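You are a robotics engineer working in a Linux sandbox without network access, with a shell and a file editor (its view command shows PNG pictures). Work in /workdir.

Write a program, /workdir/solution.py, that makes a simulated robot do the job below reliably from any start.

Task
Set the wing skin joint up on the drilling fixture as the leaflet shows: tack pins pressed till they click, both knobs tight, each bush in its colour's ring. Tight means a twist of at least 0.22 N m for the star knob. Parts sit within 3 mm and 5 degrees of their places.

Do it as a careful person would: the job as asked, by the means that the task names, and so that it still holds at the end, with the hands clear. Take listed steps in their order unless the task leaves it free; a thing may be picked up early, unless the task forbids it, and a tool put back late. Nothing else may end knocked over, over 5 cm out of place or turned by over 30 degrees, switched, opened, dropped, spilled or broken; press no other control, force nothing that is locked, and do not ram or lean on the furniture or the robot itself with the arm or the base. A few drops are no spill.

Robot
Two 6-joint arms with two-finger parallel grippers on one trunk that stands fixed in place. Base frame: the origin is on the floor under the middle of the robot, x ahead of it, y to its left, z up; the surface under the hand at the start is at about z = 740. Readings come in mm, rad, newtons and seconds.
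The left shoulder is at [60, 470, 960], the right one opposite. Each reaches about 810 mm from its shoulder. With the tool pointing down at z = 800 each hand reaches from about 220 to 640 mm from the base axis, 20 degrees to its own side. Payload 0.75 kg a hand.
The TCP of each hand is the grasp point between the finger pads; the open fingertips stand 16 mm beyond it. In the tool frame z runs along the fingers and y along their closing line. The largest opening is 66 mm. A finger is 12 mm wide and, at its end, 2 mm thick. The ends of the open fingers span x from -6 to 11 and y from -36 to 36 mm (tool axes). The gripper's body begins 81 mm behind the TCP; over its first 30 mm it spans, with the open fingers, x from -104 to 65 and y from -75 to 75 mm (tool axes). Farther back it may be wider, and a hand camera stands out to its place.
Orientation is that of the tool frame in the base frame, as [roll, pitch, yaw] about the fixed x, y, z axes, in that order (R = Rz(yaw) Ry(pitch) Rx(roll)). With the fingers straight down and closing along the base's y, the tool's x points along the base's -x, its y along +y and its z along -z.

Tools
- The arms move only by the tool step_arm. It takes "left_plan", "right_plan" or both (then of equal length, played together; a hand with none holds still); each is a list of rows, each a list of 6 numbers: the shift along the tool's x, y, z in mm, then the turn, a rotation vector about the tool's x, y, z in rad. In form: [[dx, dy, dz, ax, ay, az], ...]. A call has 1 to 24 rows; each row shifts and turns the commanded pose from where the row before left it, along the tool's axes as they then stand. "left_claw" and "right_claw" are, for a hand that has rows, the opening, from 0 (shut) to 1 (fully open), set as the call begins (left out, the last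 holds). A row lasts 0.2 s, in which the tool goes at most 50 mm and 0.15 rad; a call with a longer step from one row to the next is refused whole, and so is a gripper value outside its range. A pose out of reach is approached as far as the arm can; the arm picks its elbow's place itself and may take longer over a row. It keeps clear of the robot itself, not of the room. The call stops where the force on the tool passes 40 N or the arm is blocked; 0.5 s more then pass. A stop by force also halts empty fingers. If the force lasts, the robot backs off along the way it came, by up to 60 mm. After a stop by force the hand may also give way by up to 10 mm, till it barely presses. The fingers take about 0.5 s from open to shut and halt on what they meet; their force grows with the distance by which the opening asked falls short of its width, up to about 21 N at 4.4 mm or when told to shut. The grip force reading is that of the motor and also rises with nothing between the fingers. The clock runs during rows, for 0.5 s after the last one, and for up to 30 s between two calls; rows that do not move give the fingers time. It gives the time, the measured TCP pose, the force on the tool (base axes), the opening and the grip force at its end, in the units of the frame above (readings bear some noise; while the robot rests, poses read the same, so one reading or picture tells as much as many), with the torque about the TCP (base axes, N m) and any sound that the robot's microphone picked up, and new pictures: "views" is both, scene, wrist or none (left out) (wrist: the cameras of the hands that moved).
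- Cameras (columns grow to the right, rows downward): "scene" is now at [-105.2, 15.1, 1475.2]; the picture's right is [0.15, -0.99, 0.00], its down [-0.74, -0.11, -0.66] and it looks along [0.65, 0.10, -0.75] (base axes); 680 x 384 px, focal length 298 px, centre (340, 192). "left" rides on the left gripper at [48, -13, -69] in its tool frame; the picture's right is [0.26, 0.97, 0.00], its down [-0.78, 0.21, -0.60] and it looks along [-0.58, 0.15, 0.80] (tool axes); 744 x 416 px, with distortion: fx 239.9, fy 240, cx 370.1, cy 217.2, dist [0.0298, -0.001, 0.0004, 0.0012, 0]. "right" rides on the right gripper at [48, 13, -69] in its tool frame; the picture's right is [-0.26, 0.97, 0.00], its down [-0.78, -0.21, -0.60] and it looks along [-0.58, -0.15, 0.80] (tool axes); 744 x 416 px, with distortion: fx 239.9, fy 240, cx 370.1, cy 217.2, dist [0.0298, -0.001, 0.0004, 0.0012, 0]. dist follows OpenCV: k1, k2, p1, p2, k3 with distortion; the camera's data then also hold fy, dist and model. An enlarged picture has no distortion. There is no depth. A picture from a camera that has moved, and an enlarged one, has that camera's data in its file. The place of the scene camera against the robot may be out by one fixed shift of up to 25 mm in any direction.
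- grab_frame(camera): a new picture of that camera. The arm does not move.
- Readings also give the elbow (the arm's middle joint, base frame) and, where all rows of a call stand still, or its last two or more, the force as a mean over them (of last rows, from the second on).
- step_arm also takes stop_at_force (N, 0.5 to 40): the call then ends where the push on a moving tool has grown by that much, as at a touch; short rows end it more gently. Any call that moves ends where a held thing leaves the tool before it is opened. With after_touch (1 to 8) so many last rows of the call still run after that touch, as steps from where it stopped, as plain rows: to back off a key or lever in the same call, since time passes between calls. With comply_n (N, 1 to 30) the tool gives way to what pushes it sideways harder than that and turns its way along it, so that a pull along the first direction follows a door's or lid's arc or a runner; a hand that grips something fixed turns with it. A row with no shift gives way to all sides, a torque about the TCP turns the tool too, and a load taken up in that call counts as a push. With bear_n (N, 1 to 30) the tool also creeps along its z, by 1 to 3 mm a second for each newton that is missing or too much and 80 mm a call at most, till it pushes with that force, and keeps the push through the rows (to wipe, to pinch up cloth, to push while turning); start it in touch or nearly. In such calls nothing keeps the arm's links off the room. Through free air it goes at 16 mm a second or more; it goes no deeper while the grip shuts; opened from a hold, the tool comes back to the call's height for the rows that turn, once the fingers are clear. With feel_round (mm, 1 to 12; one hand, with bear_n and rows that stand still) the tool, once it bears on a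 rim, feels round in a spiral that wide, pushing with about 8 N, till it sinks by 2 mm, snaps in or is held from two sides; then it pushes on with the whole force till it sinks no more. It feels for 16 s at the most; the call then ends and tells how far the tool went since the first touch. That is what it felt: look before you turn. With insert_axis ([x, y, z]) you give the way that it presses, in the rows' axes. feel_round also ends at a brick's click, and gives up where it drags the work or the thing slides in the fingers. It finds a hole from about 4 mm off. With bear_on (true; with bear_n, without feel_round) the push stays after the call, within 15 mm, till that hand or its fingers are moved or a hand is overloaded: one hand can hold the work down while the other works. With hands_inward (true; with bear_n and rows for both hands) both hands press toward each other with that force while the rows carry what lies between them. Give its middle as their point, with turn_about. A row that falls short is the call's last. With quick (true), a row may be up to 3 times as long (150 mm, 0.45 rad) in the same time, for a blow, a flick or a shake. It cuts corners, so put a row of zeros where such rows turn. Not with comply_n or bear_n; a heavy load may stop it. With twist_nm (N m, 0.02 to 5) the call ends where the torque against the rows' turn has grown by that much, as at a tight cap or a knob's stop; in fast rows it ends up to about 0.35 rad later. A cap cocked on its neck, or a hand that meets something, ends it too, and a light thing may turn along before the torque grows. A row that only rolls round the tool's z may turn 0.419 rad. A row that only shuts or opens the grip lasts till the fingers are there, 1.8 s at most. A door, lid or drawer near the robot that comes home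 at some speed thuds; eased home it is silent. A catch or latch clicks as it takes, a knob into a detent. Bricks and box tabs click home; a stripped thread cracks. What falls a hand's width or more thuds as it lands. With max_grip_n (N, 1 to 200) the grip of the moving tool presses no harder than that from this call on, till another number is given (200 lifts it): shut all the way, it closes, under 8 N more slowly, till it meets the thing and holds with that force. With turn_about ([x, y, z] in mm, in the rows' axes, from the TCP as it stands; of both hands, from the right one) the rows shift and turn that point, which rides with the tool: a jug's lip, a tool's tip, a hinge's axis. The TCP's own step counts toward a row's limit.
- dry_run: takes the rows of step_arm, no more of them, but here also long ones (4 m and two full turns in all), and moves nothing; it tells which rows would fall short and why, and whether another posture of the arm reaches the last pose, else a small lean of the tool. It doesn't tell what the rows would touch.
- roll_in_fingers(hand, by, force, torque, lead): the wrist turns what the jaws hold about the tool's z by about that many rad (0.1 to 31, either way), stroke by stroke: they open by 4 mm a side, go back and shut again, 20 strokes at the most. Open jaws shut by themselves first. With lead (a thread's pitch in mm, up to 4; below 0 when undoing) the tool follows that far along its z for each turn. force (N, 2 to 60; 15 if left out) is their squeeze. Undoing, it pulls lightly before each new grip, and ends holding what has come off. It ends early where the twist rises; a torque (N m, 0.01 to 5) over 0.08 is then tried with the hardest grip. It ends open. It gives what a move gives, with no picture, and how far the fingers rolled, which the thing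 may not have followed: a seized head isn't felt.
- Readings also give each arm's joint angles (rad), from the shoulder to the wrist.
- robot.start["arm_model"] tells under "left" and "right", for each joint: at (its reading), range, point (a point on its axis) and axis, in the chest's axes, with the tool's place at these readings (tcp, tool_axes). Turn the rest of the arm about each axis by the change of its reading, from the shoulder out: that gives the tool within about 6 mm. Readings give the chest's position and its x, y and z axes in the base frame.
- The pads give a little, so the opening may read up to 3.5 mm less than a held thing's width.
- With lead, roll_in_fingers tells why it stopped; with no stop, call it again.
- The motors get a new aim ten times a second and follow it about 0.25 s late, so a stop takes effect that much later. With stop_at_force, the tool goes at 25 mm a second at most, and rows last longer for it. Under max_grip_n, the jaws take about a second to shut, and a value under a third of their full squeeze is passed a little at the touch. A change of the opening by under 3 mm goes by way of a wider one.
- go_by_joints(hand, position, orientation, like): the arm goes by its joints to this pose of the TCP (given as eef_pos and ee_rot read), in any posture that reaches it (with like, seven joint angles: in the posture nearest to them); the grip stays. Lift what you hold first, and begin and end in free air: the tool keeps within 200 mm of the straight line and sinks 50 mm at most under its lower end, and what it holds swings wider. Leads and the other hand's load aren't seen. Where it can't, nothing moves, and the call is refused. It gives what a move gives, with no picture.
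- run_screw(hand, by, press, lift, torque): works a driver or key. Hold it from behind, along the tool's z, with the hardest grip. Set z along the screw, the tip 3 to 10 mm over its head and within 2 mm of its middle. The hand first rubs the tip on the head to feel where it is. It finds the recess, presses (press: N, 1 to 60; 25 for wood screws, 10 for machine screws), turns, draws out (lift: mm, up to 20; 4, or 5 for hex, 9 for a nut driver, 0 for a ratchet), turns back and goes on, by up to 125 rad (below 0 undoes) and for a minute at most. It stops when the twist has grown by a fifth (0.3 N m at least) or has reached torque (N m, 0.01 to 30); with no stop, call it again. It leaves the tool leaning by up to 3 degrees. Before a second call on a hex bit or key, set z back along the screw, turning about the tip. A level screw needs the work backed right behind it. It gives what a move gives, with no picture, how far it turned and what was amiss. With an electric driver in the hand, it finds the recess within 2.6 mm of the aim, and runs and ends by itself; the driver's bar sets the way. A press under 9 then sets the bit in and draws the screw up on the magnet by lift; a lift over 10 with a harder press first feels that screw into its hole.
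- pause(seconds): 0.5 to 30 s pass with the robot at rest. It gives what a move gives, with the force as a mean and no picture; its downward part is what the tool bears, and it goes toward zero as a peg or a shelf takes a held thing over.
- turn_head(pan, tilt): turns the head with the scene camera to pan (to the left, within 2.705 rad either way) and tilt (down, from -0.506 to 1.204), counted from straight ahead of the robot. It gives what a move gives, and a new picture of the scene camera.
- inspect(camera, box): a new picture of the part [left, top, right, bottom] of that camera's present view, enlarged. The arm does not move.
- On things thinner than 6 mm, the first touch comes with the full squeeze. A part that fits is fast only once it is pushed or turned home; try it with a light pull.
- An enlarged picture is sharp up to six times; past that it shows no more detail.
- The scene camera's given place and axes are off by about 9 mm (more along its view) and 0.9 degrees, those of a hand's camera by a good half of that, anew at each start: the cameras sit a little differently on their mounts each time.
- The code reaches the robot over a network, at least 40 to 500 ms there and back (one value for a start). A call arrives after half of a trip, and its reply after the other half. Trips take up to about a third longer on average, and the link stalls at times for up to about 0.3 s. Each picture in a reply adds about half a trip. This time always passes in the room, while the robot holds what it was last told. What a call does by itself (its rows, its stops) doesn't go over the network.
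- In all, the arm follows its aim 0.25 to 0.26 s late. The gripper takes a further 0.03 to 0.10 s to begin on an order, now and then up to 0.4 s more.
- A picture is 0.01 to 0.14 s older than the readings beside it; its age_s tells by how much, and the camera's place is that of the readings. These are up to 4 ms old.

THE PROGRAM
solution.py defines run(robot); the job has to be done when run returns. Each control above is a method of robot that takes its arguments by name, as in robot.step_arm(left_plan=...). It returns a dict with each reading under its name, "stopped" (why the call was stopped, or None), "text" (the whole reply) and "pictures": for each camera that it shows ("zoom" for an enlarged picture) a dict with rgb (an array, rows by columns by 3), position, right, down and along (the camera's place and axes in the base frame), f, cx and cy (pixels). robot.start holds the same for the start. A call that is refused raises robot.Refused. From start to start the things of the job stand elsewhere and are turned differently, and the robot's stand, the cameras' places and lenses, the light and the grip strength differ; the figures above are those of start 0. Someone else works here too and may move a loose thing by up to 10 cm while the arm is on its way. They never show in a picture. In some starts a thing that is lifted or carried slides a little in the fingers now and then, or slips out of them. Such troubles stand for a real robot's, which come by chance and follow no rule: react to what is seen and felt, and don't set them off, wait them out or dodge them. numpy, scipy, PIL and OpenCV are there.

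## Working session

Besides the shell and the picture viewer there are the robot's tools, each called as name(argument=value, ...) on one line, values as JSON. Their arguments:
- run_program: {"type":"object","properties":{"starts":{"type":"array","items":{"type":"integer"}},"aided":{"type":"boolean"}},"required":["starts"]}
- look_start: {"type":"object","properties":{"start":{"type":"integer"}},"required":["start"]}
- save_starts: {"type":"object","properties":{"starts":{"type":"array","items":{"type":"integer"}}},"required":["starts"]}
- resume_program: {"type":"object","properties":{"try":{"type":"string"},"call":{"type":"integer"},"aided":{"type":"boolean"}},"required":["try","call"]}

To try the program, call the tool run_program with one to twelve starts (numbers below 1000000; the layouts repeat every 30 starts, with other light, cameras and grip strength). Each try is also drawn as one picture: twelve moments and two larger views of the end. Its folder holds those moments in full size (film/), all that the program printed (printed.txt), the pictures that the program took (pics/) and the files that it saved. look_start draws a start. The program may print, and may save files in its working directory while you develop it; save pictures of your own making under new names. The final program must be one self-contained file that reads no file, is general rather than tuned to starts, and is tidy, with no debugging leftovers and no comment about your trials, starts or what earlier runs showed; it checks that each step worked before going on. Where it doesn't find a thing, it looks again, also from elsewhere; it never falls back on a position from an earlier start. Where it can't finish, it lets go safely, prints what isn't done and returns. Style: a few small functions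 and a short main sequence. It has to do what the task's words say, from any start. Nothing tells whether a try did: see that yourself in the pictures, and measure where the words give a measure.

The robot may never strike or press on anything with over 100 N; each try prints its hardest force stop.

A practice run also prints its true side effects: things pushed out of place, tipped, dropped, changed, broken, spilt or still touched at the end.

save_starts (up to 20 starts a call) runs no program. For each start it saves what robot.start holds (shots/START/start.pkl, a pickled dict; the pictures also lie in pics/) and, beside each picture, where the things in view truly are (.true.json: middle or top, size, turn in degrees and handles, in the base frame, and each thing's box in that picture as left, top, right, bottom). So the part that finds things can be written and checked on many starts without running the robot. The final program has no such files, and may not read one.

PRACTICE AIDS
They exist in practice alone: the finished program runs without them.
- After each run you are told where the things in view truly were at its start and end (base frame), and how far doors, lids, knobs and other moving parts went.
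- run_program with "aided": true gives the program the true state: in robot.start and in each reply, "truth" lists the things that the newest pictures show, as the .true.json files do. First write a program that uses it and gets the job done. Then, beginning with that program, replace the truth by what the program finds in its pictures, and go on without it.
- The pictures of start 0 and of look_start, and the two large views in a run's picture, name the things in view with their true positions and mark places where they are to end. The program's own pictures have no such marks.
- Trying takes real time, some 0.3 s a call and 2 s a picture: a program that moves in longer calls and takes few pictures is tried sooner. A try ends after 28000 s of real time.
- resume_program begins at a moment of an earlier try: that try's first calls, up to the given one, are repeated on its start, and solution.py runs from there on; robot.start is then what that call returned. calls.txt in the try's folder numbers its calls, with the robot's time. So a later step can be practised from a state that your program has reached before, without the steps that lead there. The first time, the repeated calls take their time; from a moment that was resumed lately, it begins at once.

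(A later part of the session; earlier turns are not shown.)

```bash
cd /workdir && cat src/g_cell.py src/h_plan.py
```

```text
# ---------------------------------------------------------------- looking

class Cell:
    """The robot, and what is known of the things on the bench."""

    def __init__(self, robot):
        self.robot, self.things, self.placed, self.eye, self.heard = robot, [], [], Body('camera'), ''
        self.arms, self.last_seen = [Arm(self, 'left', 1), Arm(self, 'right', -1)], {}

    def call(self, control, **arguments):
        try:
            self.reply = getattr(self.robot, control)(**arguments)
        except self.robot.Refused as refusal:
            raise Trouble(f'{control} was refused: {refusal}') from None
        self.heard += str(self.reply.get('heard', ''))
        for arm in self.arms:
            arm.read(self.reply)
        return self.reply

    @property
    def fixture(self):
        return self.things[0]

    def find(self, kind):
        return [thing for thing in self.things if thing.kind == kind]

    def lose(self, thing):
        self.things.remove(thing)
        self.last_seen[thing.kind] = flat(*thing.middle[:2], TABLE + 40, yaw_of(thing.frame))

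    def loose_parts(self, kind):
        return [thing for thing in self.find(kind) if thing not in self.placed]

    def scene(self):
        return self.things + [body for arm in self.arms for body in arm.fingers + [arm.hand] + arm.links]

    def view(self, points, arm=None):
        """An enlarged picture that shows the points, from a hand's camera or else from the head's."""
        name, camera, lens = (arm.name, arm.camera, arm.lens) if arm else ('scene', self.eye, self.lens)
        seen = apply(inv(camera.frame), points)
        pixels = lens['f'] * seen[:, :2] / np.maximum(seen[:, 2:], 20) + (lens['cx'], lens['cy'])
        size = np.array(lens['rgb'].shape[1::-1])
        half = np.clip((np.ptp(pixels, axis=0) / size).max() / 2, 1 / 12, .45) * size
        middle = np.clip((pixels.min(0) + pixels.max(0)) / 2, half, size - half)
        box = np.r_[middle - half, middle + half].astype(int).tolist()
        return View(self.robot.inspect(camera=name, box=box)['pictures']['zoom'], camera)

    def bench_views(self):
        return [self.view([(x, y + side * 270, TABLE) for x in (215, 900) for side in SIDES]) for y in (480, 0, -480)]

    def look(self, arm, points, bodies, free=(), from_head=False):
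        """Fits the hand's true frame, and those of the free bodies, to new pictures."""
        views = [self.view(points, arm)] + ([self.view(points)] if from_head else [])
        free = {arm.hand: arm.prior(), **dict(free), **({self.eye: loose(.3, .04)} if from_head else {})}
        snapshot(self, views, bodies, free)  #dev
        fit = Fit(views, bodies, self.scene(), free)
        show(fit)  #dev
        return fit


def around(place, reach):
    return place + np.r_[np.eye(3), -np.eye(3)] * reach


def park(cell, *arms):
    for arm in arms or cell.arms:
        if norm(arm.hand.place - arm.home[:3, 3]) > 60:
            arm.travel(arm.home)


def candidates(cell, kind, views, relief, fallen):
    """Groups of frames that a missing thing may have, each group at one spot."""
    region = (cell.fixture.place[:2] if cell.things else (500, 0)) + np.array([-BENCH - 10, BENCH + (150, 10)])
    if kind == 'pin':
        yield from ([seat.frame] for seat in free_seats(cell, Body('pin')))
    if fallen and kind in TUMBLES:
        for place, eye in patches(kind, views, cell.scene(), region):
            yield [frame for tilt in [0] * (kind != 'pin') + TUMBLES[kind] for posture in postures(kind, tilt)
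                   for frame in grounded(kind, shifted(posture, place), eye, relief)]
    elif kind != 'pin':
        for guess in guesses(kind, views, cell.scene(), region):
            raised = grounded(kind, guess, cell.eye.place, relief) if fallen and kind in GRIPS else []
            frames = [guess] + [frame for frame in raised if frame[2, 3] > TABLE + 2]
            frames += [frame @ rolled(np.pi, heart(kind)) for frame in frames if fallen and kind == 'jig']
            yield [frame @ spin for frame in frames for spin in spins(1 + (kind == 'skin'))]
    if fallen and kind in LONG and kind in cell.last_seen:
        yield [near_last_seen(cell, kind, [view for view in views if view.camera is not cell.eye], relief)]


def near_last_seen(cell, kind, close_views, relief):
    """The likeliest frame of a long part that has fallen on other things, not far from where it was last seen."""
    last = cell.last_seen[kind]
    views = [cell.view(around(last[:3, 3], LONG[kind] + 90))] + close_views
    found = guesses(kind, views, cell.scene(), last[:2, 3] + np.outer(SIDES, (170, 170)))
    found = [shifted(guess, 45 * unit(cell.eye.place - guess[:3, 3])) for guess in found[:1]]
    return askew_frame(kind, found + [last], views, cell.scene(), relief)


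def search_for(cell, kind, views, fallen):
    """The likeliest thing of a kind that is not yet known, and how like it the views are."""
    best, scene, relief = (0., None), cell.scene(), Relief(cell.things, cell=2.)
    for frames in filter(None, candidates(cell, kind, views, relief, fallen)):
        bodies, sights = [Body(kind, frame) for frame in frames], views
        if len(bodies) > 4:
            spot = bodies[0].middle
            close = [view for view in views if view.camera is not cell.eye and view.shows(view.project(spot))]
            sights = close or [cell.view(around(spot, LONG.get(kind, 0) + 60))]
            bodies = sorted(bodies, key=lambda body: -coverage(body, sights, scene))[:12]
        for body in bodies:
            shift = 12 if kind == 'leaflet' else 1 if kind == 'pin' and body.upright else 4
            unusual = not body.upright or kind != 'pin' and body.place[2] > TABLE + 2
            score = likeness(body, sights, scene, resting(body, shift, 10 if kind in TUMBLES else 2.5)) - .08 * unusual
            if kind in LONG:
                score += np.clip(relief.clearance(body.outline(), 0) / 100, -.3 if body.upright else -.05, 0)
            if fallen: note(f'  maybe {score:.2f} {body.middle.round()} {body.frame[:3, 2].round(2)}')  #dev
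            if all(norm(other.middle - body.middle) > 11 for other in cell.things if other.kind in TUMBLES):
                best = max(best, (score, body), key=leading)
        if best[0] > .55:
            break
    return best


def find_missing(cell, views, kinds, fallen=False):
    """Adds to the known things what the views show of those that are missing."""
    for kind in kinds:
        while len(cell.find(kind)) < WANTED[kind]:
            score, body = search_for(cell, kind, views, fallen)
            note(f'find {kind} {score:.2f} {body and (body.middle.round(1), body.frame[:3, 2].round(2))}')  #dev
            if score < .3:
                break
            cell.things.append(body)


def look_from_above(cell, kind):
    """Looks through the hands' cameras for a thing that the head's does not show."""
    fixture = cell.fixture
    for arm in cell.arms[::-1]:
        for x, y in ((-40, 200), (60, 400)):
            spot = fixture.place + (x, y * arm.side, 0)
            arm.travel(pose(spot + (-60, 0, 280), hand_axes(-.3 * arm.side, 0)), WIDEST)
            fit = cell.look(arm, around(spot, 250), cell.things)
            arm.learn(fit)
            known = len(cell.things)
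            find_missing(cell, fit.views, [kind], True)
            if len(cell.things) > known:
                return
        park(cell, arm)


def find_fixture(cell):
    """Turns the head until the fixture shows; tells the views that show it."""
    for pan, tilt in ((0, .88), (.15, .8), (-.15, .95)):
        cell.lens = cell.call('turn_head', pan=pan, tilt=tilt)['pictures']['scene']
        cell.eye.frame = camera_frame(cell.lens)
        views = cell.bench_views()
        find_missing(cell, views, ['fixture'])
        if cell.things:
            return views
    raise Trouble('no fixture is to be seen')


def survey(cell):
    """Finds everything on the bench; the large things' known sizes correct the head camera's tilt and height."""
    views = find_fixture(cell)
    for rounds, kinds in ((2, list(WANTED)[:6]), (0, WANTED)):
        free = {cell.eye: loose((0, 0, 12), (.8, .8, 0)), **{thing: resting(thing, 10, 1) for thing in cell.things}}
        Fit(views, cell.things, cell.scene(), free, rounds)
        find_missing(cell, views, kinds)


def calibrate_camera(cell, arm):
    """Finds a hand camera's place on the hand from two sights of the fingers, against another background if need be."""
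    arm.travel(arm.home, WIDEST)
    prior, good = loose((4.5, 4.5, 8), .5, arm.camera.frame[:3, :3]), 0
    for tries, opening in enumerate((WIDEST, 24) * 4):
        arm.grip(opening)
        view = cell.view(around(arm.hand.place, 45), arm)
        view.smooth = np.maximum(view.smooth, 70)
        fit = Fit([view], arm.fingers, arm.fingers, {arm.camera: prior})
        for seed in range(1, 12):
            if fit.support() < .88:
                fit = fit.again(seed)
        show(fit)  #dev
        if fit.support() > .7:
            prior, good = np.linalg.cholesky(fit.spread(arm.camera)), good + 1
        else:
            fit.undo()
            arm.travel(shifted(arm.home, (20 + 15 * tries, (-70 - 20 * tries) * arm.side, 0)))
        if good == 2:
            return park(cell, arm)
    raise Trouble(f'the {arm.name} camera does not make the fingers out')


def calibrate_arm(cell, arm):
    """Learns an arm's errors from its sight of the fixture in several postures."""
    fixture, good = cell.fixture, 0
    for y, z, heading, lean in ((130, 130, .9, .3), (90, 110, 1.55, .5), (170, 110, .1, 0), (60, 110, .7, .75),
                                (60, 110, .7, .5), (150, 150, 1.2, .1), (120, 120, .5, .3)):
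        hand = pose(fixture.place + (-50, y * arm.side, z), hand_axes(-heading * arm.side, lean))
        if arm.joints(hand)[4] < .25:
            continue
        arm.travel(hand, WIDEST)
        fit = cell.look(arm, around(fixture.place, 200), cell.things[:6])
        for seed in range(1, 5):
            if fit.support() < .65:
                fit = fit.again(seed)
        if fit.support() > .55:
            arm.learn(fit)
            good += 1
        else:
            fit.undo()
            arm.doubt *= 1.5
        if good == 4:
            return
    raise Trouble(f'the {arm.name} camera does not make the fixture out')


# ---------------------------------------------------------------- choosing an arm and a grasp

EASY, HARD = 8, 20
THIN = 18
BASE_PLATE = (222, 835)  # how far ahead and how high the robot's own base keeps the hands off


class Seat:
    """Where a part belongs, on a support or on the bench, and how far above that it starts to go in."""

    def __init__(self, kind, support, local, entry):
        self.kind, self.support, self.local, self.entry = kind, support, local, entry

    @property
    def frame(self):
        return self.support.frame @ self.local if self.support else self.local


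def rescue_grasps(part):
    """Frames of the hand in a fallen part's, each with how awkward it is: across it, aslant, or from end to end."""
    leans, skews = (90, 45, 50, 40, 30, 60, 70, 110, 120, 130, 135, 140), (0, .25, -.25, .5, -.5)
    for roll, back in itertools.product((0, np.pi), (0, 3, 6)):
        hand = pose(axes=about('z', roll)) @ pose(-PINCH - UP * back)
        for lean, skew in itertools.product(leans, skews):
            axes = turn((skew, 0, 0)) @ hand_axes(0, np.radians(lean))
            if not skew or abs(lean - 90) > 15 and back < 6:
                yield back + 2 * (lean != 90) + 24 * abs(skew), pose(part.handle, axes) @ hand
        if back < 6:
            axes = turn((np.pi / 2, 0, 0)) @ hand_axes(0, np.pi / 2)
            yield back + 6 + HARD * (part.kind == 'pin'), pose(UP * height_of(part.kind) / 2, axes) @ hand


def plate_grasps(part):
    """Frames of the hand in a long part's that lies askew, each with how awkward it is: as usual, pinching a long
    edge, or from below; off its middle and aslant if need be."""
    (_, y, z), (_, half, thickness) = part.handle, part.solids[0].points.max(0)
    spots = [(0, y, z)] + [(-side * np.pi / 2, side * (half - 9), thickness / 2) for side in SIDES]
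    spots += [(np.pi, 0, thickness - z)] * (part.kind == 'jig')
    offsets = (0, -20, 20, -45, 45) + (-68, 68) * (part.kind == 'board')
    for (roll, y, z), slant in itertools.product(spots, (0, -.25, .25, -.5, .5)):
        deeper = np.cos(roll) * np.sin(abs(slant)) * (half if part.width > THIN else -5)
        for heading, x, lean in itertools.product(headings(part), offsets, (0, -.3, .25, .5, .75)):
            hand = pose((x, y, z - deeper), turn((roll + slant, 0, 0)) @ hand_axes(heading, lean)) @ pose(-PINCH)
            yield (lean / .5) ** 2 + (x / 10) ** 2 + (slant / .1) ** 2, hand


def squared(part, grasp):
    """A grasp as it is once the jaws have turned a thin plate that they pinch aslant."""
    if not part.askew or part.girth(grasp) > THIN:
        return grasp
    slant = (np.arctan2(grasp[2, 1], grasp[1, 1]) + np.pi / 4) % (np.pi / 2) - np.pi / 4
    return rolled(-slant, apply(grasp, PINCH)) @ grasp


def headings(part):
    return (0, np.pi) if part.kind == 'skin' else (0,)


def grasps(part):
    """Frames of the hand in the part's, each with how awkward it is."""
    if part.askew or not part.upright:
        yield from plate_grasps(part) if part.askew else rescue_grasps(part)
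        return
    for heading in headings(part):
        for back in (0, 15, 30, 45) if part.kind == 'skin' else (0, 15) if part.kind in LONG else (0,):
            for lean in np.radians(np.arange(0, 56 if part.kind in LONG else 66, 5)):
                place = np.add(part.handle, (-back * np.cos(heading), 0, 0))
                yield (lean / .5) ** 2 + (back / 10) ** 2, pose(place, hand_axes(heading, lean)) @ pose(-PINCH)


def strain(arm, hand, part, depth=0):
    """How awkward a frame of the hand at a part is for the arm, which may have to press deeper from there."""
    if hand[2, 2] > -.4 or abs(hand[2, 1]) > (.77 if part.askew else .2) or norm(arm.wrist(hand)) > STRETCH + 25:
        return np.inf
    reading = nudged(hand, -arm.effects(hand) @ arm.errors)
    (q, low), (_, high) = (joints_for(arm.shoulder, shifted(reading, UP * z)) for z in (-depth, 60))
    if max(low, high) > STRETCH or (q < LOWEST).any() or (q > HIGHEST).any():
        return np.inf
    if (apply(reading, outline_of('palm', 99))[:, ::2] < BASE_PLATE).all(1).any():
        return np.inf
    failures = sum(norm((other - hand)[:2, 3]) < 25 and norm((other - hand)[:3, :3]) < .3 for other in arm.shunned)
    return ((max(low - 550, 0) / 16) ** 2 + (max(q[1] - 1.05, 0) / .05) ** 2 + (.3 / q[4]) ** 2 + (q[3] / 1.5) ** 2
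            + (q[5] / 2) ** 4 + (hand[2, 1] / .12) ** 2 + 4 * failures)


class Site:
    """The room for a hand around a part, where it is or where it is to be."""

    def __init__(self, cell, part, frame, depth=0):
        others = [thing for thing in cell.things if thing is not part]
        self.frames = [(0, frame @ spin) for spin in spins(TURNS[part.kind] if part.kind in LONG else 24)]
        self.part, self.depth = part, depth
        self.low = Relief(others, frame[:3, 3], 170, 1.)
        self.high = Relief(others + [Body(part.kind, frame)], frame[:3, 3], 330, 3.)

    def crowding(self, hand, opening):
        fingers = np.concatenate([outline_of(('finger', side), 4) + (0, side * opening / 2, 0) for side in SIDES])
        fingers, palm = apply(hand, fingers), apply(hand, outline_of('palm', 10))
        return (sum(cost for room, cost in ((1, np.inf), (3, 6), (6, 2)) if self.low.clearance(fingers, room) < .5)
                + sum(cost for room, cost in ((3, np.inf), (9, 4), (18, 1)) if self.high.clearance(palm, room) < room))

    def best(self, arm, grasp, gaps=(16, 9)):
        """The least cost of a grasp here, with the part's frame and the opening for it."""
        best = np.inf, None, None
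        options = [(cost + strain(arm, frame @ grasp, self.part, self.depth), frame) for cost, frame in self.frames]
        for cost, frame in sorted(options, key=leading):
            for rank, extra in enumerate(gaps):
                if cost + rank < best[0]:
                    opening = min(self.part.girth(grasp) + extra, WIDEST)
                    best = min(best, (cost + rank + self.crowding(frame @ grasp, opening), frame, opening), key=leading)
        return best


def seat_site(cell, part, seat, above=0):
    """The site of a seat. A skin or board that is too far for a level hand can go in with its near edge first,
    and a part that is held by an edge or aslant can be stood on one edge, to fall flat from there."""
    site = Site(cell, part, shifted(seat.frame, UP * above), 10 * bool(seat.support))
    half = outline_of(part.kind)[:, 1].max()
    if part.kind in ('skin', 'board') and seat.support:
        site.frames += [(10 + 100 * roll, frame @ pose(UP * (half * roll - 2), turn((roll * side, 0, 0))))
                        for _, frame in site.frames for roll in (.07, .11, .15) for side in SIDES]
    elif part.askew and not seat.support:
        site.frames += [(5 * roll, frame @ rolled(side * roll * np.sign(frame[2, 2]), (0, -side * half, 0)))
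                        for _, frame in site.frames for roll in (.25, .5, 1.05) for side in SIDES]
    return site


def setting(cell, part, seat):
    """How awkward it is at the least to set a part into a seat."""
    site = seat_site(cell, part, seat)
    return min(cost + site.best(arm, grasp, (8,))[0] for cost, grasp in grasps(part) for arm in cell.arms)


def holds(cell, part):
    """The ways to take a part up, the best first: the cost, the arm, the grasp, the part's spin and the opening."""
    site = Site(cell, part, part.frame)
    if part.kind == 'knob':  # best held between its lobes
        site.frames = [(EASY * bool(k % 4), frame) for k, (_, frame) in enumerate(site.frames)]
    ways = [(cost, arm, grasp, *site.best(arm, grasp)) for cost, grasp in grasps(part) for arm in cell.arms]
    return sorted([(cost + more, arm, grasp, inv(part.frame) @ frame, opening)
                   for cost, arm, grasp, more, frame, opening in ways if more < np.inf], key=leading)


def plan(cell, part, seat, ways=None):
    """The best way to carry a part to a seat with one hand: its cost, the arm, the grasp and the opening."""
    target, best = seat_site(cell, part, seat), (np.inf, None, None, None)
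    for cost, arm, grasp, spin, opening in ways or holds(cell, part):
        if cost < best[0]:
            cost += target.best(arm, squared(part, grasp), (8,))[0]
            best = min(best, (cost, arm, spin @ grasp, opening), key=leading)
    return best


def taking(cell, part):
    """How awkward it is to take a part up and put it back."""
    return plan(cell, part, Seat(part.kind, None, part.frame, 0))[0]


def clear_of(bodies, margin=24):
    """A test of whether a part of some kind, at some frame on the bench, keeps away from the bodies."""
    relief = Relief([Body(body.kind, shifted(body.frame, UP * 20)) for body in bodies])
    return lambda kind, frame: relief.clearance(apply(frame, outline_of(kind)), margin) > -10


def midway(cell):
    """The place in front of the fixture where both arms reach best."""
    return flat(cell.fixture.place[0] - 165, 0, cell.fixture.place[2], np.pi / 2)


def free_spots(cell, part):
    """Clear places on the bench for a part, the nearest to midway first."""
    clear = clear_of([thing for thing in cell.things if thing is not part], 14 if part.kind in LONG else 24)
    x, y, z = cell.fixture.place
    yaws = (90, -90, 45, -135, -45, 135, 0, 180)[::TURNS[part.kind]] if part.kind in LONG else (0,)
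    spots = [flat(x - back, y + side, z, np.radians(yaw))
             for back in (165, 135, 90, 40, -20) for side in range(-600, 601, 30) for yaw in yaws]
    spots = [spot for spot in spots if clear(part.kind, spot)
             and (np.abs(apply(spot, outline_of(part.kind))[:, :2] - (x, y)) < BENCH).all()]
    return sorted(spots, key=lambda spot: norm(spot[:3, 3] - midway(cell)[:3, 3]))


def free_seats(cell, part):
    """Places where a part can be left standing. A pin has to stand in a spacer or in its block."""
    if part.kind != 'pin':
        return [Seat(part.kind, None, spot, 0) for spot in free_spots(cell, part)]
    holes = ([Seat('pin', spacer, flat(0, 0, 6), 18) for spacer in cell.loose_parts('spacer') if spacer.upright]
             + [Seat('pin', block, flat(x, y, 14), 18) for block in cell.find('block') for x, y in BLOCK_HOLES])
    others = [pin for pin in cell.find('pin') if pin is not part]
    return [hole for hole in holes if all(norm(pin.place - hole.frame[:3, 3]) > 20 for pin in others)]


def resting_places(cell, part):
    """Places where a small part can be left lying."""
    lying = [shifted(posture, -UP * apply(posture, outline_of(part.kind))[:, 2].min())
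             for tilt in TUMBLES.get(part.kind, ())[:1] for posture in postures(part.kind, tilt, 8)]
    spots = free_spots(cell, Body('knob'))[:12:2]
    return [Seat(part.kind, None, spot @ posture, 0) for spot in spots for posture in lying]


def stop_over(cell, part, stops, seat=None, least=0):
    """The best of some stops for a part, on its way to a seat if one is given, with the cost of the whole way."""
    best, start, ways = (np.inf, None), part.frame, holds(cell, part)
    for stop in stops[:90 * bool(ways)]:
        cost = plan(cell, part, stop, ways)[0]
        if cost < best[0]:
            part.frame = stop.frame
            best = min(best, (cost + (plan(cell, part, seat)[0] if seat else 0), stop), key=leading)
            part.frame = start
        if best[0] < (least + EASY if part.upright else ways[0][0] + 1.5 * EASY):
            break
    return best
```

```bash
cd /workdir && cat src/i_skills.py
```

```text
# ---------------------------------------------------------------- taking and setting down

ROLL = .32
DROP_IN = BUSHES + ('spacer',)  # these fall the last of the way if the fingertips land first
STUD_STEP = 72  # a bar that is pushed down past this step on the studs may hang by one end and wedge


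def focus(body, frame):
    """Points that a picture has to take in to show a part at a frame, and what is next to it."""
    reach, top = LONG.get(body.kind, 0) + 15, height_of(body.kind) + 18
    return np.r_[around(apply(frame, UP * 15), 48), apply(frame, [(-reach, 0, 0), (reach, 0, 0), (0, 0, top)])]


def rivals(cell, part, views):
    """Other frames that a part may have: the one that a new search finds, and for a small one standing on the bench."""
    cell.things.remove(part)
    if part.kind in LONG:
        relief = Relief(cell.things, cell=2.)
        found = [Body(part.kind, askew_frame(part.kind, [part.frame], views[::-1], cell.scene(), relief))]
    else:
        found = [Body(part.kind, flat(*part.middle[:2], TABLE))] * (part.kind != 'pin')
        found += filter(None, search_for(cell, part.kind, views[:1], True)[1:])
    cell.things.append(part)
    return found


def leanings(cell, part, views):
    """The likeliest frames of a small part that leans on something, somewhere along the head's line of sight."""
    scene, centre = [body for body in cell.scene() if body is not part], apply(part.frame, heart(part.kind))
    frames = [shifted(posture, centre + far * unit(cell.eye.place - centre)) for far in range(-48, 49, 8)
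              for tilt in (0, .55, 1.05, 1.57, 2.2) for posture in postures(part.kind, tilt, 8)]
    frames = [frame for frame in frames if apply(frame, outline_of(part.kind))[:, 2].min() > TABLE - 6]
    return sorted(frames, key=lambda frame: -coverage(Body(part.kind, frame), views, scene))[:16]


def examine(cell, arm, part):
    """Measures the part below the hand. If it fits badly, it may have been moved, have tumbled, or be leaning."""
    small, upright = part.kind in TUMBLES, part.upright
    prior = adrift(part, cell.eye.place) if part.askew else resting(part, 1.5, 5 if small else 1)
    fit = cell.look(arm, focus(part, part.frame), [part], {part: prior}, from_head=not (small and upright))
    enough = .6 if small and upright else .8
    for seed in (1, 2):
        if fit.support(part) < enough:
            fit = fit.again(seed, {part: resting(part, 3, 10 if small else 2)})
    if fit.support(part) < enough:
        for rival, seed in itertools.product(rivals(cell, part, fit.views), (0, 1)):
            margin = max(.04, 1.05 - fit.merit) if small else max(.15, 1.5 - fit.merit)
            fit = fit.again(seed, {part: resting(rival, 3, 5 if small else 1)}, margin, rival.frame)
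        note(f'rival now {fit.support(part):.2f} {part.middle.round()} {part.frame[:3, 2].round(2)}')  #dev
    starts = [part.frame] * 8 + (leanings(cell, part, fit.views) if small and fit.support(part) < enough else [])
    for seed, start in enumerate(starts):
        if fit.support(part) < enough:
            pivot = start[:3, :3] @ heart(part.kind)
            leaning = loose(3, 15, pivot=pivot) if small else 1.5 * adrift(part, cell.eye.place)
            fit = fit.again(seed * (seed < 8), {part: leaning}, max(.2, 1.25 - fit.merit), start)
    note(f'examined {fit.support(part):.2f} {part.middle.round()} {part.frame[:3, 2].round(2)}')  #dev
    if fit.support(part) < (.65 if part.askew else .5):
        fit.undo()
        cell.lose(part)
        raise Trouble(f'the {part.kind} is not where it was')
    arm.learn(fit)
    if part.upright != upright:
        raise Trouble(f'the {part.kind} is not as it seemed')


def along_pads(hand):
    """The steepest way up in the plane of the pads, for each mm of height."""
    way = UP - hand[2, 1] * hand[:3, 1]
    return way / way[2]


def take_hold(cell, part, seat):
    """Closes the hand that can best bring a part to a seat on it; tells which arm that is."""
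    for _ in range(3):
        cost, arm, grasp, opening = plan(cell, part, seat)
        note(f'==== {seat.kind} {part.place.round()} -> {seat.frame[:3, 3].round()} cost {cost:.1f} {arm and (arm.name, np.degrees(np.arccos(-grasp[2, 2] * .9999)).round(), opening)}')  #dev
        if cost == np.inf:
            raise Trouble(f'the {part.kind} is out of reach')
        park(cell, cell.arms[arm.side > 0])
        planned = part.frame @ grasp
        outline = part.outline()
        above = outline[norm(outline - planned[:3, 3], axis=1) < 65, 2].max() - planned[2, 3] + 22
        arm.travel(shifted(planned, along_pads(planned) * (above + 10)), opening)
        examine(cell, arm, part)
        hand = part.frame @ grasp
        if norm(gap(planned, hand) / np.repeat((20, .35), 3)) < 1:
            if strain(arm, hand, part) < np.inf or plan(cell, part, seat)[0] == np.inf:
                break
    arm.settle(arm.hand, shifted(hand, along_pads(hand) * above), 1.3)
    height = arm.hand.place[2] - hand[2, 3]
    if arm.slide(-height, along=UP + (along_pads(hand) - UP) * above / height) > 4:
        raise Trouble(f'the fingers met something above the {part.kind}')
    arm.grip(0)
    note(f'pick width {arm.width} miss {gap(arm.hand.frame, hand).round(3)}')  #dev
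    if not arm.grips(part):
        raise Trouble(f'the fingers missed the {part.kind}')
    part.attach(arm.hand)
    arm.held = part
    part.local = shifted(part.local, (0, -(part.local @ grasp)[1, 3], 0)) @ grasp @ inv(squared(part, grasp))
    return arm


def in_hand(arm, shift, pitch):
    """The prior of the held part: the jaws fix it across, but it may sit higher, or turned between them."""
    pivot = apply(arm.hand.frame, PINCH) - arm.held.place
    prior = loose((shift, .5, shift), (1.5, pitch, 1.5), arm.hand.frame[:3, :3], pivot)
    return np.c_[prior, loose(0, (0, 0, pitch * 1.5 * (arm.held.kind == 'knob')), arm.held.frame[:3, :3])]


def surroundings(cell, seat):
    """The things around a seat that tell where it is, with the prior of its support if that can be pushed about."""
    if seat.support in (None, cell.fixture):
        return [cell.fixture] + cell.placed, {}
    return [seat.support, cell.fixture] + cell.placed, {seat.support: resting(seat.support, 2, .3)}


def sight(cell, arm, seat):
    """Measures how the held part stands to its seat. It may have slid in the fingers, or swung round between them."""
    part, (near, free), before = arm.held, surroundings(cell, seat), arm.held.local
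    points = focus(part, shifted(part.frame, -UP * 12))
    fit = cell.look(arm, points, [part] + near, {part: in_hand(arm, 1.2, 2), **free}, from_head=True)
    for seed, (shift, pitch) in enumerate(((4, 4), (8, 3), (4, 10), (8, 3), (9, 14), (8, 3), (9, 14))):
        if fit.support(part) < (.8 if part.kind in LONG else .68):
            fit = fit.again(seed, {part: in_hand(arm, shift, pitch)})
            note(f'again {fit.support(part)}')  #dev
    for swing in np.outer(np.arange(1, 6) * .3, SIDES).flat:
        if fit.support(part) < .45 and part.kind not in LONG:
            swung = pose(PINCH, about('y', swing)) @ pose(-PINCH) @ before
            fit = fit.again(0, {part: in_hand(arm, 4, 8)}, start=swung)
            note(f'swing {swing:.1f} {fit.support(part)}')  #dev
    if fit.support(part) < (.45 if part.kind in LONG else .38):
        fit.undo()
        part.local = before
        if seat.support:
            raise Trouble(f'the {part.kind} is not seen in the fingers')
        return
    arm.learn(fit)
    note(f'in hand {gap(before, part.local).round(3)} hand {gap(fit.first[arm.hand], arm.hand.frame).round(3)}')  #dev
    if norm(part.local[:3, 2] - before[:3, 2]) > .4:
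        raise Trouble(f'the {part.kind} has swung round in the fingers')


def aim(cell, arm, seat):
    """The seat's frame, turned as suits the arm best."""
    cost, frame, _ = seat_site(cell, arm.held, seat, 5).best(arm, inv(arm.held.local), (6,))
    if cost == np.inf:
        raise Trouble(f'the {seat.kind} cannot be set down as it sits in the fingers')
    return inv(seat.frame) @ shifted(frame, -UP * 5)


def misses(part, goal):
    """How far the two ends of a part are from their places."""
    ends = np.outer(SIDES, (LONG.get(part.kind, 0), 0, 0))
    return apply(part.frame, ends) - apply(goal, ends)


def heights(part, goal):
    return misses(part, goal)[:, 2]


def catch_studs(cell, arm, seat, goal):
    """Rolled about its length, a bar catches on one stud's tip, so its other end can feel for the other stud."""
    arm.slide(seat.entry - heights(arm.held, goal).mean() - 8)
    for _ in range(3):
        arm.feel(8, 3)
        sight(cell, arm, seat)
        report(arm, goal, 'felt')  #dev
        if np.abs(misses(arm.held, goal)[:, :2]).max() > 5 or np.ptp(heights(arm.held, goal)) > 16:
            break
        if heights(arm.held, goal).max() < seat.entry - 3.2:
            return True
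    return False


def level(arm, goal, lift):
    """Takes the roll out of a held bar."""
    for share in (1 / 3, 1 / 2, 1):
        roll = turn_of((inv(goal) @ arm.held.frame)[:3, :3]) * (share, 0, 0)
        way = arm.way_to(arm.held, shifted(arm.held.frame @ pose(axes=turn(-roll)), UP * lift))
        arm.move([nudged(arm.command, way * (k + 1) / 6) for k in range(6)])


def push_home(cell, arm, seat, goal):
    """Lowers the held part, working it in where it is held up; tells whether it got to its seat."""
    part, cell.heard = arm.held, ''
    clicks = part.kind == 'pin' and seat.support.kind == 'fixture'
    for tries in range(16 if part.kind == 'stringer' else 5):
        left = heights(part, goal)
        may_wedge = part.kind == 'stringer' and left.max() + seat.local[2, 3] > STUD_STEP - 3
        if may_wedge or tries and part.kind in ('stringer', 'jig', 'spacer') and left.max() < seat.entry - 6:
            arm.shake(turn(UP * (tries - 1) * .4) @ goal[:3, 1], -min(3.5 + tries / 2, 8))
        elif tries:
            arm.feel(8 + min(tries, 4), 4 if left.mean() > seat.entry - 6 else 2)
        if not may_wedge and (not tries or heights(part, goal).mean() > 7):
            arm.slide(-heights(part, goal).mean() - 9)
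        if 'snap' in cell.heard:
            return True
        if part.kind in LONG or seat.support is not cell.fixture or abs(heights(part, goal).mean()) > 3:
            sight(cell, arm, seat)
        report(arm, goal, f'pushed {tries}')  #dev
        if heights(part, goal).max() < (12 if part.kind in DROP_IN else 3) and not clicks:
            return True
        if norm(misses(part, goal)[:, :2], axis=1).max() > 5:
            break
    return False


def insert(cell, arm, seat):
    """Brings the held part over its seat and works it in."""
    part, spin = arm.held, aim(cell, arm, seat)
    on_studs = part.kind in ('stringer', 'jig') and seat.support
    roll = ROLL * np.sign((seat.frame @ spin)[0, 1]) if on_studs else 0
    tipped = spin @ rolled(roll)
    arm.travel(shifted(seat.frame @ tipped, UP * (seat.entry + 15)) @ inv(part.local))
    for _ in range(5):
        sight(cell, arm, seat)
        goal = seat.frame @ spin
        arm.settle(part, shifted(seat.frame @ tipped, UP * (seat.entry + 6)), 1.2 if seat.entry else 4)
        if not seat.support:
            arm.slide(-heights(part, goal).mean() - 9)
            return
        caught = not on_studs or catch_studs(cell, arm, seat, goal)
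        if on_studs:
            level(arm, goal, -3 if caught else 8)
        if caught and push_home(cell, arm, seat, goal):
            return
        if arm.slide(max(seat.entry + 14 - heights(part, goal).min(), 8), 24) > 8:
            break
    raise Trouble(f'the {part.kind} does not go in')


def nearest_spin(part, seat):
    return min((seat.frame @ spin for spin in spins(TURNS[part.kind] if part.kind in LONG else 72)),
               key=lambda frame: norm(gap(frame, part.frame)[3:]))


def seated(part, seat):
    miss = misses(part, nearest_spin(part, seat))
    return part.upright and norm(miss[:, :2], axis=1).max() < 3.2 and np.abs(miss[:, 2]).max() < 2.6


def release(cell, arm, seat):
    """Lets go, draws the hand up and looks whether the part has stayed in its seat."""
    part, arm.held, (near, free) = arm.held, None, surroundings(cell, seat)
    part.attach(None)
    arm.move([arm.poised(.4)] * 2)
    arm.grip(arm.width + 9)
    part.frame = nearest_spin(part, seat)
    arm.slide(max(part.outline()[:, 2].max() - arm.hand.place[2] + 32, 24), 40, along_pads(arm.hand.frame))
    prior = loose(1.5, 1 if part.kind in LONG else 3) if seat.support else resting(part, 3, 3)
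    fit = cell.look(arm, focus(part, part.frame), [part] + near, {part: prior, **free}, from_head=bool(seat.support))
    for seed in (1, 2):
        if fit.support(part) < .55:
            fit = fit.again(seed)
    note(f'released {part.kind} {fit.support(part):.2f} off {gap(fit.first[part], part.frame).round(3)}')  #dev
    arm.learn(fit)
    if not seat.support:
        return
    if 'snap' not in cell.heard and not (fit.support(part) > .35 and seated(part, seat)):
        raise Trouble(f'the {part.kind} has not stayed in its seat')
    part.frame = nearest_spin(part, seat)


def carry(cell, part, seat):
    arm = take_hold(cell, part, seat)
    if arm.slide(30, 22) > 12:
        raise Trouble(f'the {part.kind} does not come up')
    insert(cell, arm, seat)
    release(cell, arm, seat)


def drawn(jig, far):
    """The jig's frame when it is drawn along its length toward the robot."""
    return shifted(jig.frame, -far * np.sign(jig.frame[0, 0]) * jig.frame[:3, 0])


def draw_out(cell, jig):
    """Draws the jig along the bench by one of its arms, till the fingers have room at its middle."""
    start = jig.frame
    for goal in [drawn(jig, far) for far in range(50, 140, 15)]:
        jig.frame = goal
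        if taking(cell, jig) < EASY:
            break
    jig.frame, seat = start, Seat('jig', None, goal, 0)
    jig.handle, jig.width = (-98, 0, 8.5), 22
    try:
        arm = take_hold(cell, jig, seat)
        way = arm.way_to(jig, shifted(jig.frame, goal[:3, 3] - start[:3, 3]))
        arm.move([nudged(arm.poised(.5), way * share) for share in np.linspace(0, 1, 20)])
        release(cell, arm, Seat('jig', None, flat(*jig.place[:2], start[2, 3], yaw_of(jig.frame)), 0))
    finally:
        jig.handle, jig.width = GRIPS['jig']
    return True


# ---------------------------------------------------------------- the knobs

HALF_PITCH = .625
THREAD = 7.
TIGHT = .32  # N m; a good margin over the 0.22 that are asked for
WRIST_FRICTION = .12


def over_knob(arm, knob):
    """The most upright frame in which the hand can grasp a knob and give it half a turn, and how much that leans."""
    x, y, _ = knob.place - arm.shoulder
    for lean in np.arange(0, .3, .02):
        hand = pose(knob.place + UP * 21, hand_axes(np.arctan2(y, x), lean)) @ pose(-PINCH * UP)
        if arm.headroom(hand, 597) > 15:
            return lean, hand @ flat(0, 0, 0, (yaw_of(hand) - yaw_of(knob.frame)) % (np.pi / 3) - 2 * np.pi / 3)
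    return np.inf, None


def knob_height(cell, arm, knob, seat):
    """Measures how far a knob on its stud is above the jig."""
    others = [thing for thing in [cell.fixture] + cell.placed if thing is not knob]
    prior = loose((.4, .4, 1.5), (.5, .5, 18))
    fit = cell.look(arm, focus(knob, knob.frame), [knob] + others, {knob: prior}, from_head=True)
    for seed in range(1, 5):
        if fit.support(knob) < .55:
            fit = fit.again(seed)
    if fit.support(knob) < .45:
        fit.undo()
        raise Trouble('the knob is not seen on its stud')
    arm.learn(fit)
    note(f'@ knob {(knob.place - seat.frame[:3, 3] + UP * 7).round(1)} {fit.support(knob):.2f} hand {(apply(arm.hand.frame, PINCH * UP) - knob.place).round(1)}')  #dev
    return knob.place[2] - seat.frame[2, 3] + THREAD


def wind_up(arm):
    """Turns on by small steps; tells the greatest twist that the knob has borne."""
    most = 0
    for _ in range(10):
        arm.roll(.025, 2)
        note(f'twist {arm.twisting:.2f} w {arm.width}')  #dev
        most = max(most, arm.twisting - WRIST_FRICTION)
        if most > TIGHT + .08:
            break
    return most


def stroke(arm, knob, slowly):
    """Gives the knob half a turn at most; tells whether it ran freely, and what twist it bore in a good grip."""
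    arm.grip(0)
    first, place = arm.joints(arm.reading)[5], arm.hand.place
    stopped = arm.roll(np.pi, 72 if slowly else 23, twist_nm=.25)
    twist = wind_up(arm) if stopped else 0
    turned = (arm.joints(arm.reading)[5] - first + 1) % (2 * np.pi) - 1
    square = arm.grips(knob) and norm((arm.hand.place - place)[:2]) < 9
    note(f'@ stroke {slowly} turned {turned:.2f} w {arm.width} moved {(arm.hand.place - place).round(1)} M {arm.twisting:.2f} {bool(stopped)}')  #dev
    arm.grip(58)
    knob.frame = knob.frame @ flat(0, 0, -HALF_PITCH * turned / np.pi, -turned)
    arm.roll(-turned if stopped else -np.pi)
    return square and not stopped, twist * square


def tighten(cell, knob, seat):
    """Runs a knob down until it is seen to sit on the jig and has withstood the full twist."""
    arm = min(cell.arms, key=lambda arm: over_knob(arm, knob)[0])
    if over_knob(arm, knob)[1] is None:
        raise Trouble('the knob cannot be turned')
    park(cell, cell.arms[arm.side > 0])
    note(f'==== tighten lean {over_knob(arm, knob)[0]}')  #dev
    arm.travel(shifted(over_knob(arm, knob)[1], UP * 26), 58)
    height = knob_height(cell, arm, knob, seat)
    for _ in range(9):
        hand = over_knob(arm, knob)[1]
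        arm.settle(arm.hand, shifted(hand, UP * 14), 1.3)
        arm.slide(hand[2, 3] - arm.hand.place[2])
        for count in range(5):
            runs, twist = stroke(arm, knob, slowly=height - count * HALF_PITCH < 1.5)
            if not runs:
                break
        arm.slide(22, 30)
        height = knob_height(cell, arm, knob, seat)
        if twist > TIGHT and height < 1.3:
            print(f'A knob is tight at {twist:.2f} N m.')
            return
    raise Trouble('the knob does not get tight')
```

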